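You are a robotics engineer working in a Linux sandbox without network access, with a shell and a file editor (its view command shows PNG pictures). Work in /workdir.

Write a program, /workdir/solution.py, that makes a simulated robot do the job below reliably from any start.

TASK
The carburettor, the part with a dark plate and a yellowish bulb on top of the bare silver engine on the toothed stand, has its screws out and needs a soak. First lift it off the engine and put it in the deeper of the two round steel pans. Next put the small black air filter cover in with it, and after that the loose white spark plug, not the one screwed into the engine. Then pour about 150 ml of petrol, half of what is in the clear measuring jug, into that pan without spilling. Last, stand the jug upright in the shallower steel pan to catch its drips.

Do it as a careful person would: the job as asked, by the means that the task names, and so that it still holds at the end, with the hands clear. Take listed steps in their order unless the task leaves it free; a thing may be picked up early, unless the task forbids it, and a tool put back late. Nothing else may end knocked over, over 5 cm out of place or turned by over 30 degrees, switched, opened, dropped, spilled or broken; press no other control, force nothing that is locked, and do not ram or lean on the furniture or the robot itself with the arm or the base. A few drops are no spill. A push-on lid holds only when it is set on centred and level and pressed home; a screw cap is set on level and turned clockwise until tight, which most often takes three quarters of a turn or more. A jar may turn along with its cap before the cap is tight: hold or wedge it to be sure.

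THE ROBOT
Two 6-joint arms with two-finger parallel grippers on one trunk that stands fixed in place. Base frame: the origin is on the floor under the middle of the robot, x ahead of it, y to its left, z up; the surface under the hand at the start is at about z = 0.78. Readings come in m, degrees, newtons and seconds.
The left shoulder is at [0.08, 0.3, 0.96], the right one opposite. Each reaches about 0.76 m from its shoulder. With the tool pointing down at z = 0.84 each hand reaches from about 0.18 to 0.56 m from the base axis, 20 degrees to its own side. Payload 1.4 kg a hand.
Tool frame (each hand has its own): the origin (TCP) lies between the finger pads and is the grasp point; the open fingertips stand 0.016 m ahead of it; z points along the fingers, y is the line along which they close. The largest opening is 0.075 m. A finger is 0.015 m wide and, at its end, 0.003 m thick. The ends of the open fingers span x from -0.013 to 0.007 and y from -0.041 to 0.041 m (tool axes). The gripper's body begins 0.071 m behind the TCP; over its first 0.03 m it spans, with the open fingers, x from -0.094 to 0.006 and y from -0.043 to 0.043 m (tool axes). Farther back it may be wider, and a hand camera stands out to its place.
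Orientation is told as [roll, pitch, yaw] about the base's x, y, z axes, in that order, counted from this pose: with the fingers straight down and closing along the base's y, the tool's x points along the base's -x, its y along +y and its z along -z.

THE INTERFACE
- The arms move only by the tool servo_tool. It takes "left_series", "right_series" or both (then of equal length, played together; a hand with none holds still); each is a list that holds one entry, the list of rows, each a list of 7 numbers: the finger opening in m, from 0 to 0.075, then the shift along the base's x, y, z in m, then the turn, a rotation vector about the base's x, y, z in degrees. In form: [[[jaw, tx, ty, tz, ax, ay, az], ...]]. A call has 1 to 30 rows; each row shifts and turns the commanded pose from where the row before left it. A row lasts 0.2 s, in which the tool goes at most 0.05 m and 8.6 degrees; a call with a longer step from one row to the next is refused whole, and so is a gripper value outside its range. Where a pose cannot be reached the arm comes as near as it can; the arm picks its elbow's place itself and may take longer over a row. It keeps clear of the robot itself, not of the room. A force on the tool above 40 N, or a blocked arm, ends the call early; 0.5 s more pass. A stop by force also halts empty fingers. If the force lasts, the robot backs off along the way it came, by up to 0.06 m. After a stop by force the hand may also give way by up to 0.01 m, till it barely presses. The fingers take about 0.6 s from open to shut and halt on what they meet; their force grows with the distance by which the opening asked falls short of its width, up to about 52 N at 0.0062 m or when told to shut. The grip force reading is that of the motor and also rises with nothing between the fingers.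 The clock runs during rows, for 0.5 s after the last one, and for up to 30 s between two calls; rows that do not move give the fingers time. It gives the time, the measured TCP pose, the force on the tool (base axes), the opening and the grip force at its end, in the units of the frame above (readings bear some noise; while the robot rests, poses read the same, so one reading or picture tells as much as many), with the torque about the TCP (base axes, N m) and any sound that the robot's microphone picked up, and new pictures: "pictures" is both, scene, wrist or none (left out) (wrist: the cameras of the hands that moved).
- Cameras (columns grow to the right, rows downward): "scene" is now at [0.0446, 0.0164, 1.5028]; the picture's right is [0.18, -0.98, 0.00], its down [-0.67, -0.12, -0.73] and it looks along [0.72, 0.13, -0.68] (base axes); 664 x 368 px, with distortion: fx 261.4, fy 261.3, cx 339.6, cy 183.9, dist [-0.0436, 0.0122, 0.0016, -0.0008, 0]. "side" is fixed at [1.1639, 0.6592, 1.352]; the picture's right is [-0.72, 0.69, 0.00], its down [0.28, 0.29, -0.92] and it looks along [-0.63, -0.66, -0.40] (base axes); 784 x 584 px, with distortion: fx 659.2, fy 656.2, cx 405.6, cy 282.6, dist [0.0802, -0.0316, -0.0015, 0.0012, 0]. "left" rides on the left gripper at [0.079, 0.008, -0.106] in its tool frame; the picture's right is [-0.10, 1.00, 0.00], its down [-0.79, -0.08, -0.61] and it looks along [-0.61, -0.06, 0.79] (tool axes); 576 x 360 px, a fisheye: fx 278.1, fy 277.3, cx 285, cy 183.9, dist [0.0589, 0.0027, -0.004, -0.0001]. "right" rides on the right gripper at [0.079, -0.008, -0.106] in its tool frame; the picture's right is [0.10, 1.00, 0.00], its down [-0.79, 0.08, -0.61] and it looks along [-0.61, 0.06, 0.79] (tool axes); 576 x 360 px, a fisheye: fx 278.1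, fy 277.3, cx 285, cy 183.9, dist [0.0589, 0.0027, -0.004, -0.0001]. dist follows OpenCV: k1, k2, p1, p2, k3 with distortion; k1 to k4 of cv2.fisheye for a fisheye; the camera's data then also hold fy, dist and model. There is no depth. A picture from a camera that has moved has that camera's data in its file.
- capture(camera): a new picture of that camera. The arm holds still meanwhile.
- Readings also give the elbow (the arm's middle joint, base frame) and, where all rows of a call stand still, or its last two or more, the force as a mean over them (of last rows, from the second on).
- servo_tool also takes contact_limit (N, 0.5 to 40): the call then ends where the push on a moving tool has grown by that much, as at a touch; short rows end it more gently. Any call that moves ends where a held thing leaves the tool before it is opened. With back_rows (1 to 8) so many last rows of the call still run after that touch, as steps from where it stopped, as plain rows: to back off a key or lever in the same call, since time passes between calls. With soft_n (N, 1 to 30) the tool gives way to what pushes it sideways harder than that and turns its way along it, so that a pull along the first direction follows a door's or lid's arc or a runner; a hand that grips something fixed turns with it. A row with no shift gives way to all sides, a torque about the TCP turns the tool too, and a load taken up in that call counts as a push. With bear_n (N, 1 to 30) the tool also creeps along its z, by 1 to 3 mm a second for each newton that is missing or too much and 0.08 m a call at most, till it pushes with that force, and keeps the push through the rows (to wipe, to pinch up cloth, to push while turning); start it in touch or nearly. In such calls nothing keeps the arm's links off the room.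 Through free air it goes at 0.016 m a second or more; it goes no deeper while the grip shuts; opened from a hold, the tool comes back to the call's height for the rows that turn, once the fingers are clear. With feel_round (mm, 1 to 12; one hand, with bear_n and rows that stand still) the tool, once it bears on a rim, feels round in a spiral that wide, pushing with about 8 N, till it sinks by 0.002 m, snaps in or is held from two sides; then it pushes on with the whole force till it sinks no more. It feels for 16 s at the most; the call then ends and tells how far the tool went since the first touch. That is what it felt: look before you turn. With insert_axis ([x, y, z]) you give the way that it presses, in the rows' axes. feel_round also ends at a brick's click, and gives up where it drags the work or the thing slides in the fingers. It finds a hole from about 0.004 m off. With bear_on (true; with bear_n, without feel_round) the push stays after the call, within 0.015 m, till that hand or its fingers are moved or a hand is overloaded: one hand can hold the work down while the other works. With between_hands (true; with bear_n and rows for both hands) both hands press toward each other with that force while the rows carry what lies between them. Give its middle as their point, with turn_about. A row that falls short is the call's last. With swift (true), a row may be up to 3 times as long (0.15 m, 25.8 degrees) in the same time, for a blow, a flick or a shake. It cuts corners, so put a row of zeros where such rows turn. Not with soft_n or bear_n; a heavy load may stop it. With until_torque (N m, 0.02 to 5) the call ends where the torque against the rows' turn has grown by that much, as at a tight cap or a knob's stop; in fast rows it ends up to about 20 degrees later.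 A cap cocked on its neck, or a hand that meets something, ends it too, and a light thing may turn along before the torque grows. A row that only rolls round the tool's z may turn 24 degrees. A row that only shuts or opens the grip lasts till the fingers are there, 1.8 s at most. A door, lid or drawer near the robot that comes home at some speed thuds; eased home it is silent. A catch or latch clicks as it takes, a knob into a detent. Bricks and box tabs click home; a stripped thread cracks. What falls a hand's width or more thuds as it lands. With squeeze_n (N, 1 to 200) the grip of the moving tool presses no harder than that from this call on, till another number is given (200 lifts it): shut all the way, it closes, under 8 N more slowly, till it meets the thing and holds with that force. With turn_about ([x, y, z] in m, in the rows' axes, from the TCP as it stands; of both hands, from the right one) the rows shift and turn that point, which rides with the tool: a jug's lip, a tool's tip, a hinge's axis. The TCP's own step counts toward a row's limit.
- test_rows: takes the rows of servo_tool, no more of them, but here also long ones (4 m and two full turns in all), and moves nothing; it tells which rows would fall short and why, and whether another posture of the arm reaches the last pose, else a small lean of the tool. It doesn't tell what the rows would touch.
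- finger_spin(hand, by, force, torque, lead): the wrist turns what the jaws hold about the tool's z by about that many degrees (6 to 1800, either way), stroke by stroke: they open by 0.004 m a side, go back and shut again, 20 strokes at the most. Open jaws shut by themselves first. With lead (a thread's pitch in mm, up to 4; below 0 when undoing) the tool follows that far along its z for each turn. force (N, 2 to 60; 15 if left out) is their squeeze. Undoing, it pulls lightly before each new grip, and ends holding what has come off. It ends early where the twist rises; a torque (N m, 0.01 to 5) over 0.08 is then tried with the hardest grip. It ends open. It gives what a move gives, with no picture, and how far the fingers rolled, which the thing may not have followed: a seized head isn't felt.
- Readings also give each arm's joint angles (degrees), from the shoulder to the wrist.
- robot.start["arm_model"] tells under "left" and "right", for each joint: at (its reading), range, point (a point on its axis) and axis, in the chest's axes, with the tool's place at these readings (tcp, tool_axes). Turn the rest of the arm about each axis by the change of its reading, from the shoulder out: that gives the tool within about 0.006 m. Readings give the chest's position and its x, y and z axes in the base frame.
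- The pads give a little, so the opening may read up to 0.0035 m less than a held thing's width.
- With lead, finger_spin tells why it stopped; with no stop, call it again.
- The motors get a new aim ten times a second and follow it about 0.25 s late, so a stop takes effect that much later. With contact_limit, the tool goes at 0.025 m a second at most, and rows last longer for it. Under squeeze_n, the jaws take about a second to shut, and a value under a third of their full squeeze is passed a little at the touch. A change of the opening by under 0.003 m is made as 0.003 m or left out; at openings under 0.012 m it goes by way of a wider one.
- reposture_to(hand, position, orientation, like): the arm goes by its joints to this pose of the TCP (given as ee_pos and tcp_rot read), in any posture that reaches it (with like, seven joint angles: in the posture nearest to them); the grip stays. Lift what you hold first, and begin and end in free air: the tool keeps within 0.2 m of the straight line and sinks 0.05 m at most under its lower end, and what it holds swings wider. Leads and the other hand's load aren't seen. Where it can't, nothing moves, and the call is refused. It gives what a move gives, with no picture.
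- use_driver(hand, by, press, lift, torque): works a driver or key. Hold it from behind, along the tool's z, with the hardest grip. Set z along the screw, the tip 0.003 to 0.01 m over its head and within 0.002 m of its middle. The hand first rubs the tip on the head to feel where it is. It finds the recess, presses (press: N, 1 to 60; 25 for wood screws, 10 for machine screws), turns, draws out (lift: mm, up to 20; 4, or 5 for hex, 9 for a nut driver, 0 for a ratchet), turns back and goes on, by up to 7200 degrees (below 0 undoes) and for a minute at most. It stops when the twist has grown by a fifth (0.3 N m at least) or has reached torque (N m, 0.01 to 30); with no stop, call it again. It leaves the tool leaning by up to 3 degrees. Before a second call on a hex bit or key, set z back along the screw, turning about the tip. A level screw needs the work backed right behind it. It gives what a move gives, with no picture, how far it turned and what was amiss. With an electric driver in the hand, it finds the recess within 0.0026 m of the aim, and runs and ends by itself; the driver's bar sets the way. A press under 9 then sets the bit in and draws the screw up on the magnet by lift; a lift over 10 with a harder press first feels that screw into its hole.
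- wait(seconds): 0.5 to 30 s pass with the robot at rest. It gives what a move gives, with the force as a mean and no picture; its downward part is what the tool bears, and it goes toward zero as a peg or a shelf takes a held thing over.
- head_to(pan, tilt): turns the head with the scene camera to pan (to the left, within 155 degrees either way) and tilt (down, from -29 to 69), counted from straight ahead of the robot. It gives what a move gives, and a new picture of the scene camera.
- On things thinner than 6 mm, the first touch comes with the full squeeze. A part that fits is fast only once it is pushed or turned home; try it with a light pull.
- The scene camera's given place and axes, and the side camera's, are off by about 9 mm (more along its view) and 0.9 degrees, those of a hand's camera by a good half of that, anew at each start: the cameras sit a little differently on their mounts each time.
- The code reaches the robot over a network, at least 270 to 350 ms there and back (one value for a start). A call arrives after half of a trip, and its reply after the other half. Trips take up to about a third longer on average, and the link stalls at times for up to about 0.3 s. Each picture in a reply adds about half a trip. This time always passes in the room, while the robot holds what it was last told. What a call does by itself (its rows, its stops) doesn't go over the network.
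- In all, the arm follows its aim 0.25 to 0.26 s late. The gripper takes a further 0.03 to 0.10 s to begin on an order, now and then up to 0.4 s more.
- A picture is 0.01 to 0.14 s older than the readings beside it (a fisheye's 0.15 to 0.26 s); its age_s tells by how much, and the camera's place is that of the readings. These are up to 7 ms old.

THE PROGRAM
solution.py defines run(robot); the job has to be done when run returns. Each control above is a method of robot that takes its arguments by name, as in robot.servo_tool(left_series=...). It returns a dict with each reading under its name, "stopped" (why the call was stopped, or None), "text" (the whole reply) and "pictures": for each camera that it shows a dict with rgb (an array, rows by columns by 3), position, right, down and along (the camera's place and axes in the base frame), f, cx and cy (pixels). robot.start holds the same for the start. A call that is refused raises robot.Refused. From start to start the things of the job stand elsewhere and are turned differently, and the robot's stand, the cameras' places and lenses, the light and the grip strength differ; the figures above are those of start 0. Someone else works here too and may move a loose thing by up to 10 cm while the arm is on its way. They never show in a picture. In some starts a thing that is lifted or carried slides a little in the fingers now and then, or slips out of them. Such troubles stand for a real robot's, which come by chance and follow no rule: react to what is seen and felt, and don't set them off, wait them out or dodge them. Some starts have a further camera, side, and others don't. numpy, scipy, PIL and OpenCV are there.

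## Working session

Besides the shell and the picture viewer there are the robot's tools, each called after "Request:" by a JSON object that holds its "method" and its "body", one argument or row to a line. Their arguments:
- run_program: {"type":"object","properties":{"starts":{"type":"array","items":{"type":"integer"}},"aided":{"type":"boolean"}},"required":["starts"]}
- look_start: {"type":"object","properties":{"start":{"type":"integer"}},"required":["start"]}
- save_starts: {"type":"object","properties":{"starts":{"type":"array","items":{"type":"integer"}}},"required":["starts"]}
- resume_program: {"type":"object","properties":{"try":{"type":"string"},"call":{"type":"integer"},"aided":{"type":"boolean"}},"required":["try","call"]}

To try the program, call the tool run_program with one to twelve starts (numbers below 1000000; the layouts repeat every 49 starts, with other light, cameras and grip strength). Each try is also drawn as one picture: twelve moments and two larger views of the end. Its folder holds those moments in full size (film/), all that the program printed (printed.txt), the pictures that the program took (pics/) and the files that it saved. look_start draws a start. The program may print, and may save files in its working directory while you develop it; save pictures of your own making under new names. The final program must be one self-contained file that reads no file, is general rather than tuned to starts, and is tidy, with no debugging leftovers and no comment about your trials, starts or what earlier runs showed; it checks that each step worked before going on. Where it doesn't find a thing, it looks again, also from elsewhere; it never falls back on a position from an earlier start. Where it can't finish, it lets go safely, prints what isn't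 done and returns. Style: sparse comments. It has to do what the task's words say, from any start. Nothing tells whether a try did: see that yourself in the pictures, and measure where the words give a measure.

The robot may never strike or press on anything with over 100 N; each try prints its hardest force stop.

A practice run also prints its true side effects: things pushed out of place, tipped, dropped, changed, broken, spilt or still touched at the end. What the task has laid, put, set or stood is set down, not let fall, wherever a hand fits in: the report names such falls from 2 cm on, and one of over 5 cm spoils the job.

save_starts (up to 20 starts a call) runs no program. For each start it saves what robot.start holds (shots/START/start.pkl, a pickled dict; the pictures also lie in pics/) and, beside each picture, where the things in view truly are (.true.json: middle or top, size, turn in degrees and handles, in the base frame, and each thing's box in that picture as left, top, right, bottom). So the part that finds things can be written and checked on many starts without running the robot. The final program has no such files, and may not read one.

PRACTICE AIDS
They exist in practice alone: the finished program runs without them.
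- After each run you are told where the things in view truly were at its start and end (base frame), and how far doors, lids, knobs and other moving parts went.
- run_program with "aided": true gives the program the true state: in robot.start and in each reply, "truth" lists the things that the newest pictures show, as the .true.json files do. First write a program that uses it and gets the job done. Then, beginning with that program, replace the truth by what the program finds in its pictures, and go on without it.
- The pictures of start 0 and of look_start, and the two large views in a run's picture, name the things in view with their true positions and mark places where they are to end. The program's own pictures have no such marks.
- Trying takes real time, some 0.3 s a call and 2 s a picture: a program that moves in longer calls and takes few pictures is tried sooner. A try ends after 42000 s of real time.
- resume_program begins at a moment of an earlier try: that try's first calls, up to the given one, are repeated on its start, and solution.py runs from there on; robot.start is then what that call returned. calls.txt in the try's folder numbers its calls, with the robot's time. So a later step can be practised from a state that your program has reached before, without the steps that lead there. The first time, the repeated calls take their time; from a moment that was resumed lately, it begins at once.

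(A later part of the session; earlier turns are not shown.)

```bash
        """Takes the held thing over a pan, checks that neither has shifted, and lowers it."""
        scene = self.scene
        for _ in range(5):
            P = plan(arm) @ arm.load.pose
            offset = P[:3, 3] - scene.where(pan)[:3, 3]
            above = shifted(P, UP * hover) @ inv(arm.load.pose)
            travel(arm, above)
            arm.settle(above)
            shot = arm.shoot()
            if not (self.check_hold(arm, [shot]) | scene.track(pan, shot, scene.look())):
                break
        else:
            raise Trouble("things keep shifting")
        T = pose(P[:3, :3], scene.where(pan)[:3, 3] + offset) @ inv(arm.load.pose)
        arm.slide(shifted(T, UP * hover / 2), 0.008)
        arm.settle(shifted(T, UP * hover / 2), 0.008)
        arm.slide(T, 0.004)
        arm.settle(T, 0.004)
        if gap(arm.tool, T)[0] > 0.012:
            raise Trouble(f"something is in the way over the {KINDS[pan].label}")

    def release(self, arm, opening):
        self.scene.note(arm.load.name, arm.tool @ arm.load.pose)
        arm.grip(opening)

    def recover(self):
        """Opens hands that have lost their load, and backs the hands away from what they are near."""
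        self.rig.call("wait", seconds=1.5)
        for arm in self.rig.arms:
            if arm.load and arm.empty:
                self.scene.note(arm.load.name, self.scene.where(arm.load.name))
                arm.load = None
            if not arm.load and arm.jaw == 0:
                arm.grip(arm.width + 0.016)
            if gap(arm.tool, self.parked(arm))[0] > 0.05:
                here = arm.tool
                if arm.load and arm.load.name == "jug":
                    self.right_the_jug(arm)
                    continue
                ends = [shifted(here, UP * 0.05)] if arm.load else [back(here, 0.06), shifted(here, UP * 0.06)]
                gaps = self.scene.clearance(arm, self.cal.joints_for(arm.side, ends + [here]))
                arm.slide((ends + [here])[np.minimum(gaps, 0.02).argmax()])

    def right_the_jug(self, arm):
        P = arm.tool @ arm.load.pose
        R = rot(np.cross(P[:3, 2], UP) / np.sinc(math.acos(min(P[2, 2], 1)) / np.pi)) @ P[:3, :3]
        upright = pose(R, np.r_[P[:2, 3], max(P[2, 3], BENCH + 0.08)])
        arm.follow(line(P, upright) @ inv(arm.load.pose))


class Job(Worker):
    """The steps of the task. Each can be begun again after trouble."""

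    def __init__(self, robot):
        super().__init__(robot)
        self.full = self.left_over = self.steepest = None

    def prepare(self):
        self.clear_the_view()
        self.survey()

    def pinch_for(self, arm, name):
        """A grasp of a part as it lies, leaning as the arm will have to over the deep pan."""
        scene, kind = self.scene, KINDS[name]
        P, tin = scene.where(name), scene.where("tin")[:3, 3]
        leans = np.arange(40 if name == "carb" else 30, 56, 5)
        q = self.cal.joints_for(arm.side, [pose(tool_axes(bearing(tin - arm.foot), a), tin + UP * 0.06) for a in leans])
        wanted = leans[np.minimum(arm.chain.room(q), 20).argmax()]
        tips = oblong(-0.002, -kind.opening / 2, 0.007, kind.opening / 2, 0.016)
        floor = scene.ground(name, P)[2] + 0.0045
        options = []
        for (cost, point, axis), sign in itertools.product(kind.pinches, (1, -1)):
            point, axis = apply(P, point), sign * P[:3, :3] @ axis
            for pitch, roll, yaw in itertools.product(np.radians(range(0, 360, 5)), (0, -5, 5, -10, 10), (0, -10, 10)):
                axes = facing(axis)
                R = rot_z(yaw) @ rot(axes[:, 0] * math.radians(roll)) @ axes[:, [1, 2, 0]] @ rot(Y * pitch)
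                if R[2, 2] > -0.55:
                    continue
                T = pose(R, point - R @ (0.002, 0, 0.003))
                rise = max(0, floor - apply(T, tips)[:, 2].min())
                if rise < 0.012:
                    T = shifted(T, UP * rise)
                    lean = math.degrees(math.atan2(-R[2, 0], -R[2, 2]))
                    total = (cost + 200 * rise + (0.8 if name == "carb" else 0.25) * abs(lean - wanted)
                             + 0.5 * abs(roll) + 0.5 * abs(yaw) + 10 * abs(R[2, 1]))
                    options.append((total, [back(T, d) for d in (0, 0.02, 0.05, 0.09)] + [shifted(T, UP * 0.05)],
                                    inv(P) @ T))
        return scene.choose(arm, options, kind.opening, touch=("bench",) + PARTS + ("engine",) * (name == "carb"))

    def berth(self, arm):
        """The tool's pose that sets the held part down low and steady in the deep pan."""
        scene, name, H = self.scene, arm.load.name, arm.load.pose
        kind, tin = KINDS[name], scene.where("tin")[:3, 3]
        cell, half = 0.002, 0.14
        spare = np.hypot(*np.mgrid[-3:4, -3:4]) < (1.6 if name == "plug" else 3.2)
        tops = ndimage.grey_dilation(scene.relief(tin, half, cell), footprint=spare)
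        fingers = thinned(np.vstack([filled(part) for part in finger_outline(self.slack(arm))[:2]]), 0.006)
        centre = apply(H, (-0.006, 0.008, 0.02) if name == "carb" else kind.shape.middle)
        points = np.vstack([apply(H, kind.shape.skin(0.007)), fingers]) - centre
        carb = scene.where("carb")
        spots = square(0.063 if name == "plug" else 0.03, 0.003)[:, :2]
        aim = tin if name == "carb" else apply(carb, (0.006, -0.002 if carb[2, 2] > 0.9 else 0.012, 0.02))
        astray = 500 * np.linalg.norm(spots + tin[:2] - aim[:2], axis=1) * (name != "plug")
        astray[np.linalg.norm(spots, axis=1) > 0.063] = 1000
        tips = (0, -8, 8) if name == "carb" else (0, -12, 12, -25, 25, -40, 40)
        tries = [(np.hypot(x, y), rot_z(yaw) @ rot(np.radians((x, y, 0))) @ rest[:3, :3])
                 for rest in kind.rests for yaw in range(0, 360, 10 if name == "carb" else 20)
                 for x, y in itertools.product(tips if rest is kind.rests[0] or rest is kind.rests[-1] else [0], repeat=2)]
        q = self.cal.joints_for(arm.side, [pose(M @ H[:3, :3].T, tin + UP * 0.05) for _, M in tries])
        options = []
        for (tip, M), room in zip(tries, arm.chain.room(q)):
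            R = M @ H[:3, :3].T
            if room < 3 or R[2, 2] > -0.5:
                continue
            turned = points @ R.T
            cells = np.clip(np.round((turned[:, :2] + spots[:, None] + half) / cell).astype(int), 0, len(tops) - 1)
            heights = (tops[cells[..., 0], cells[..., 1]] - turned[:, 2]).max(1) + 0.002
            costs = 1000 * (heights - BENCH) + astray
            if name == "carb":
                costs += tip + 0.15 * abs(wrap(bearing(M[:, 1]) + 80))
            elif name == "cover":
                costs += 0.2 * tip + 10 * abs(M[:, 0] @ carb[:3, 1])
            for k in np.argsort(costs)[:2]:
                T = pose(R, np.r_[tin[:2] + spots[k], heights[k]] - R @ centre)
                options.append((costs[k], [T, shifted(T, UP * 0.07)], T))
        return required(scene.choose(arm, options, self.slack(arm), touch=("bench", "tin") + PARTS),
                        "no way to reach into the deep pan")

    @staticmethod
    def slack(arm):
        return min(JAW, 1.15 * arm.width + 0.004)

    def transfer(self, name):
        scene, kind = self.scene, KINDS[name]
        arm = next((arm for arm in self.rig.arms if arm.load), None)
        if arm:
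            self.find("tin")
        else:
            self.find(name)
            if scene.in_tin(name):
                return
            arm = self.nearer_arm(scene.middle(name))
            self.take(arm, name, required(self.pinch_for(arm, name), f"no way to grip the {kind.label}"), kind.opening)
            self.check_hold(arm, [arm.shoot()])
        self.lower_into(arm, "tin", self.berth, self.go, 0.07)
        self.release(arm, self.slack(arm))
        arm.slide(shifted(arm.tool, UP * 0.07), 0.008)
        shots = self.look_at(arm, scene.middle(name), 0.22, (-25, 25))
        score, T = fit(kind.shape, shots, scene.where(name), 0.008, 15, blocked=scene.hiding(name))
        if score > 0.8 * kind.least:
            scene.note(name, T)
        else:
            self.seek(name, AHEAD)
        if not scene.in_tin(name):
            raise Trouble(f"the {kind.label} has not stayed in the deep pan")

    def handle_room(self, arm, P):
        """Degrees of joint room for taking a jug at this pose by its handle, or 0."""
        T = P @ HANDLE
        q = self.cal.joints_for(arm.side, [T, back(T, 0.08), shifted(T, UP * 0.08)])
        room = arm.chain.room(q).min()
        return room if room > 8 and self.scene.clearance(arm, q, 0.03, ("jug",)).min() > 0.01 else 0

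    def turn_jug(self, arm):
        """Takes the jug by its rim and turns it, just off the bench, so that its handle comes within reach."""
        P, angles = self.scene.where("jug"), np.arange(-240, 241, 10)
        for shift in sorted(square(0.1, 0.05), key=np.linalg.norm):
            rooms = np.array([self.handle_room(arm, shifted(P, shift) @ pose(rot_z(a))) for a in angles])
            rooms = ndimage.minimum_filter1d(rooms, 3)
            if rooms.any() and P[0, 3] + shift[0] > min(self.scene.edge + 0.05, P[0, 3] - 0.001):
                break
        else:
            raise Trouble("the jug's handle is out of reach")
        options = []
        for angle, room in zip(angles, rooms):
            path = np.array([shifted(P, s * shift + UP * 0.016) @ pose(rot_z(s * angle)) for s in np.linspace(0, 1, 10)])
            cost = np.abs(angles[rooms > 0] - angle).min() + 0.03 * abs(angle) - 0.3 * min(room, 30)
            for at, sign, flip, lean in itertools.product((50, 70, 90, 110, 130), (1, -1), (90, -90), (0, 10, 20, 30)):
                grasp = pose(rot(heading(sign * at + 90) * math.radians(5)) @ tool_axes(sign * at + flip, lean),
                             heading(sign * at) * 0.058 + UP * 0.137)
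                poses = path @ grasp
                options.append((cost + 0.1 * lean, [back(poses[0], 0.06), *poses, back(poses[-1], 0.06)],
                                (grasp, inv(poses[0]) @ poses)))
        grasp, moves = required(self.scene.choose(arm, options, 0.036, touch=("jug",)), "no way to turn the jug")
        self.take(arm, "jug", grasp, 0.036, stops=(0.07, 0.045), lift=0.018)
        path = shifted(arm.load.origin, UP * 0.016) @ moves
        arm.follow(np.vstack([line(A, B) for A, B in zip(path, path[1:])]))
        arm.settle(path[-1], 0.01)
        self.set_down(arm, shifted(path[-1], -UP * 0.016))

    def set_down(self, arm, T):
        arm.slide(T, 0.004)
        arm.settle(T, 0.004)
        self.release(arm, arm.width + 0.018)
        arm.slide(back(arm.tool, 0.06), 0.008)

    def hold_jug(self):
        """Makes sure that the right hand has the jug by its handle."""
        arm = self.rig.right
        if arm.load and gap(inv(arm.load.pose), HANDLE)[0] > 0.05:
            self.put_back(arm)
        for _ in range(4):
            if arm.load:
                return arm
            self.find("jug", arm)
            if self.handle_room(arm, self.scene.where("jug")):
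                self.take(arm, "jug", HANDLE, 0.03, stops=(0.08, 0.045), lift=0.035)
                self.check_hold(arm, [arm.shoot()])
            else:
                self.turn_jug(arm)
        raise Trouble("the jug's handle does not come within reach")

    def carry(self, arm, T):
        """Takes the jug to a pose without tipping it, no higher than it must go."""
        here = arm.tool
        options = []
        for rise, aside in itertools.product(np.arange(0, 0.15, 0.02), square(0.06, 0.06)):
            z = max(here[2, 3], T[2, 3]) + rise
            A, B = (pose(P[:3, :3], np.r_[P[:2, 3], z]) for P in (here, T))
            stops = [here, A, shifted(blend(A, B, 0.5), aside), B, T]
            poses = [blend(P, Q, s) for P, Q in (stops[1:3], stops[2:4]) for s in np.linspace(0, 1, 9)]
            options.append((100 * rise + 50 * np.linalg.norm(aside), poses, stops))
        stops = required(self.scene.choose(arm, options, touch=("bench",), room=0.5, least=0.008), "no way for the jug")
        arm.follow(np.vstack([line(A, B) for A, B in zip(stops, stops[1:])]))

    def tilted(self, azimuth, tilts):
        """Poses of the jug with its lip towards the deep pan, as low as the pan and what is in it allow."""
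        skin, tin = JUG.skin(0.008), self.scene.where("tin")[:3, 3]
        poses = []
        for tilt in tilts:
            R, early = rot_z(azimuth + 180) @ rot(-Y * math.radians(tilt)), max(0, 1 - tilt / 45)
            P = pose(R, tin + UP * 0.22 - heading(azimuth) * (LIP_OUT + 0.035 * early) - R @ SPOUT)
            for _ in range(10):
                P[2, 3] -= self.scene.distance(apply(P, skin), ("engine", "trunk")).min() - 0.012 - 0.008 * early
            poses.append(P)
        return np.array(poses)

    def pouring_side(self, arm):
        """The way to pour so that the petrol falls into a gap and not onto the parts."""
        tin, cell = self.scene.where("tin")[:3, 3], 0.002
        tops = ndimage.gaussian_filter(self.scene.relief(tin, 0.06, cell), 4)
        options = []
        for azimuth in range(60, 181, 10):
            i, j = np.round((0.06 - heading(azimuth)[:2] * (LIP_OUT - 0.01)) / cell).astype(int)
            options.append((0.05 * abs(azimuth - 120) + 500 * (tops[i, j] - BENCH),
                            self.tilted(azimuth, (0, 20, 40, 60, 78)) @ inv(arm.load.pose), azimuth))
        return required(self.scene.choose(arm, options, touch=("bench", "tin") + PARTS), "no way to pour")

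    def gauge(self, arm, azimuth, tilts):
        """Reads the volume in the jug from its surface at a few tilts; None if it does not show."""
        shots = []
        for tilt in tilts:
            self.tilt_to(arm, azimuth, tilt)
            self.rig.call("wait", seconds=0.5)
            shots.append(arm.shoot())
        self.check_hold(arm, shots)
        score, volume = petrol_in(shots, arm.load.pose)
        return volume if score > 0.1 else None

    @staticmethod
    def tilt_of(arm):
        P = arm.tool @ arm.load.pose
        return math.degrees(math.atan2(P[2, 0], P[2, 2]))

    def tilt_to(self, arm, azimuth, tilt, step=0.012, turn=3.0):
        start = self.tilt_of(arm)
        poses = self.tilted(azimuth, np.linspace(start, tilt, int(abs(tilt - start) / 3) + 2)[1:]) @ inv(arm.load.pose)
        arm.follow(poses, step, turn)
        return poses[-1]

    def pour(self):
        scene = self.scene
        if not self.rig.right.load:
            self.find("dish", self.rig.right)
            self.find("tin", self.rig.right)
        else:
            self.find("tin")
        arm = self.hold_jug()
        azimuth = self.pouring_side(arm)
        self.carry(arm, self.tilted(azimuth, [0])[0] @ inv(arm.load.pose))
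        if scene.track("tin", arm.shoot(), scene.look()):
            raise Trouble("the deep pan has been moved")
        volume = required(self.gauge(arm, azimuth, (20, 30, 40)), "the petrol's level does not show")
        self.full = self.full or volume
        wanted = self.full - (POUR_ML + self.full / 2) / 2
        for _ in range(4):
            if volume < wanted + 14:
                break
            # Near the end each further degree pours about 14 ml.
            self.steepest = (71 + (150 - wanted) / 14 if self.steepest is None
                             else self.steepest + min((volume - wanted) / 16, 3))
            arm.settle(self.tilt_to(arm, azimuth, 50))
            shot = arm.shoot()
            if scene.track("tin", shot, scene.look()):
                raise Trouble("the deep pan has been moved")
            self.check_hold(arm, [shot])
            arm.settle(self.tilt_to(arm, azimuth, 53 + max(0, 300 - volume) / 16), 0.012)
            self.tilt_to(arm, azimuth, self.steepest - 2, 0.002, 0.3)
            self.tilt_to(arm, azimuth, self.steepest, 0.001, 0.25)
            self.rig.call("wait", seconds=2.5)
            volume = required(self.gauge(arm, azimuth, (45, 35, 25)), "the petrol's level does not show")
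        self.tilt_to(arm, azimuth, 0)
        self.left_over = volume
        if volume > wanted + 25:
            raise Trouble("too little has come out")

    def dish_pose(self, arm):
        """The tool's pose that stands the jug in the shallow pan; a far pan is reached with the jug leaning a little."""
        dish, H = self.scene.where("dish")[:3, 3], arm.load.pose
        away, now = unit((dish - arm.foot) * (1, 1, 0)), bearing((arm.tool @ H)[:3, 0])
        options = []
        for yaw, lean, short in itertools.product(range(-120, 121, 5), np.radians((0, 4, 8, 12, 15)), (0, 0.006, 0.012)):
            T = pose(rot(np.cross(away, UP) * lean) @ rot_z(now + yaw),
                     dish + UP * (0.015 + 0.047 * math.sin(lean)) - away * short) @ inv(H)
            options.append((60 * lean + 600 * short + 0.02 * abs(yaw), [T, shifted(T, UP * 0.045)], T))
        return required(self.scene.choose(arm, options, touch=("bench", "dish"), room=1),
                        "the shallow pan is out of reach")

    def jug_in_dish(self, arm):
        scene = self.scene
        dish = scene.where("dish")
        shots = self.look_at(arm, apply(dish, UP * 0.07), 0.3, (-20, 20))
        self.park()
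        views = shots + [scene.look(*AHEAD)]
        score, P = fit(JUG, views, scene.where("jug"), 0.008, (8, 8, 10), blocked=scene.hiding("jug"))
        scene.note("jug", P)
        return score > 0.7 * KINDS["jug"].least and np.hypot(*(P - dish)[:2, 3]) < 0.03 and P[2, 2] > 0.985

    def stand_jug(self):
        arm = self.hold_jug()
        self.lower_into(arm, "dish", self.dish_pose, self.carry, 0.045)
        self.release(arm, 0.026)
        arm.slide(back(arm.tool, 0.07), 0.008)
        if not self.jug_in_dish(arm):
            raise Trouble("the jug does not stand upright in the shallow pan")

    def put_back(self, arm):
        above = shifted(arm.load.origin, UP * 0.03)
        (self.carry if arm.load.name == "jug" else self.go)(arm, above)
        self.set_down(arm, arm.load.origin)

    def attempt(self, step, tries):
        """Gives what went wrong last, or None."""
        reason = None
        for _ in range(tries):
            try:
                if reason:
                    self.recover()
                step()
                return None
            except Trouble as trouble:
                reason = str(trouble)
                print(f"Trouble: {reason}")
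        return reason

    def finish(self):
        for arm in self.rig.arms:
            if arm.load:
                self.put_back(arm)
        self.park()


def run(robot):
    job = Job(robot)
    steps = [("look the bench over", job.prepare, 2),
             ("find the deep pan", lambda: job.find("tin", job.rig.left), 2),
             *((f"put the {KINDS[name].label} in the deep pan", lambda name=name: job.transfer(name), 6)
               for name in PARTS),
             ("pour the petrol", job.pour, 5),
             ("stand the jug in the shallow pan", job.stand_jug, 4)]
    for k, (_, step, tries) in enumerate(steps):
        reason = job.attempt(step, tries)
        if reason:
            print(f"Not done ({reason}): " + "; ".join(text for text, _, _ in steps[k:]))
            job.attempt(job.recover, 1)
            break
    else:
        print(f"Done; poured about {job.full - job.left_over:.0f} of {job.full:.0f} ml.")
    job.attempt(job.finish, 3)
E
sed -i 's/^import copy$/import copy\nimport itertools/' src/a_geom.py
cat > /tmp/h.py <<'E'
import sys; sys.path.insert(0,'/workdir/tools')
from learn import *
from g_scene import *
cv2.setNumThreads(1)
for r in(['006_start9','006_start1'],['006_start30'])[int(sys.argv[1])]:
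    c,S=loadrun(r); c.overview.truth=S[0].truth
    for n in KINDS:
        V=[v for v in S if v.name==NAMES[n]]
        if not V: continue
        V=[v for v in V if gap(TT(v,n),TT(V[0],n))[0]<0.002][:3]; sc=Scene(None)
        for m in KINDS: sc.note(m,TT(V[0],m))
        o=''
        for m,h in [(n,0)]+[(n,1)]*(n in PARTS)+[(m,m in PARTS) for m in KINDS if m!=n]:
            sc.before={m:None} if h else {}; t=time.process_time(); keep=dict(sc.things)
            if m!=n: del sc.things[n]
            g=pose(p=Scene.ground(n,TT(V[0],n)))@KINDS[m].rests[0]; s,T=sc.identify(m,V+[c.overview],g); sc.things=keep
            o+=f' {m}{"*"*h} {s:.2f}'+(f' {diff(T,TT(V[0],n),SHAPES[n]).round().astype(int)} {time.process_time()-t:.0f}s' if m==n else '')
        print(r[9:],n,len(V),o,flush=True)
E
tools/par.sh /tmp/h.py
```

```text
9 carb 3  carb 0.32 [2 0 1 0 0 0] 4s carb* 0.32 [2 0 1 0 0 0] 35s cover* 0.20 plug* 0.25 tin 0.06 dish 0.08 jug 0.06
1 carb 3  carb 0.40 [-2  0  2  0  0  0] 3s carb* 0.40 [-2  0  2  0  0  0] 34s cover* 0.23 plug* 0.25 tin 0.06 dish 0.06 jug 0.07
30 carb 3  carb 0.30 [-3  1  2  1  0 -1] 4s carb* 0.29 [-3  1  2  1  0  0] 31s cover* 0.19 plug* 0.26 tin 0.04 dish 0.07 jug 0.08
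9 cover 3  cover 0.49 [0 3 0 0 0 0] 3s cover* 0.64 [   0    3  -12 -112  138   -1] 11s carb* 0.22 plug* 0.33 tin 0.04 dish 0.06 jug 0.07
1 cover 3  cover 0.56 [ 1  4  0  0  0 -1] 3s cover* 0.69 [  1   4 -12  38 175   4] 15s carb* 0.27 plug* 0.28 tin 0.06 dish 0.07 jug 0.07
30 cover 3  cover 0.48 [0 3 0 0 0 0] 3s cover* 0.62 [   0    3  -12 -141  110    3] 12s carb* 0.21 plug* 0.22 tin 0.04 dish 0.05 jug 0.07
1 dish 2  dish 0.31 [ -1  -1   0   1  -1 180] 1s carb* 0.12 cover* 0.21 plug* 0.15 tin 0.13 jug 0.09
9 jug 3  jug 0.32 [-2 -1  2  0  0 -1] 5s carb* 0.14 cover* 0.21 plug* 0.09 tin 0.04 dish 0.11
1 jug 3  jug 0.27 [-3 -4  2 -1  0  0] 4s carb* 0.17 cover* 0.21 plug* 0.10 tin 0.05 dish 0.12
30 jug 3  jug 0.36 [-2 -2  2  0  0  0] 5s carb* 0.15 cover* 0.13 plug* 0.13 tin 0.03 dish 0.07
9 tin 3  tin 0.45 [ 1 -1  0  0  0  0] 2s carb* 0.13 cover* 0.08 plug* 0.10 dish 0.08 jug 0.05
1 tin 3  tin 0.48 [-2 -1  0  0  0 19] 2s carb* 0.15 cover* 0.09 plug* 0.09 dish 0.05 jug 0.07
30 tin 3  tin 0.47 [ 0 -2  0  0  0 82] 2s carb* 0.13 cover* 0.08 plug* 0.10 dish 0.08 jug 0.07
```

```bash
cd /workdir; ls; wc -l src/*; ls tools exp runs 2>/dev/null
```

```text
exp
map.pkl
mode.txt
old
pics
prep.pkl
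runs
shots
solution.py
src
start0
tools
v
  244 src/a_geom.py
  283 src/b_calib.py
  131 src/c_arm.py
  183 src/d_plan.py
  245 src/e_fit.py
  113 src/f_things.py
  170 src/g_scene.py
  533 src/h_job.py
 1902 total
exp:
base.py
common.py
e1.py
e2.py
e3.py
e4.py
e5.py
e6.py
e7.py
e8.py
wrap.py

runs:
003_start0
004_start0
004_start27
005_start0
006_start1
006_start30
006_start9
007_start30
008_start30
009_start9
010_start1
010_start2
010_start3
011_start2
012_start2
013_start3
013_start4
013_start5
013_start6
013_start7
013_start8
014_start2
015_start2
016_start0
016_start10
016_start11
016_start12
016_start13
016_start14
016_start15
016_start16
016_start18
016_start30
016_start6
016_start8

tools:
build.py
data.py
dev.py
f1.py
f2.py
fake.py
fitmodel.py
g1.py
g2.py
h1.py
hd.py
hv.py
inh.py
lay.py
learn.py
logio.py
ls.py
mkexp.sh
mkmap.py
mont.py
p1.py
p2.py
p3.py
p4.py
p5.py
p6.py
par.sh
prep.py
s1.py
s2.py
s3.py
s4.py
s5.py
s6.py
shapes.py
tball.py
tcal.py
tik.py
tips.py
tips2.py
tops.py
tr.py
wet.py
wristcal.py
```

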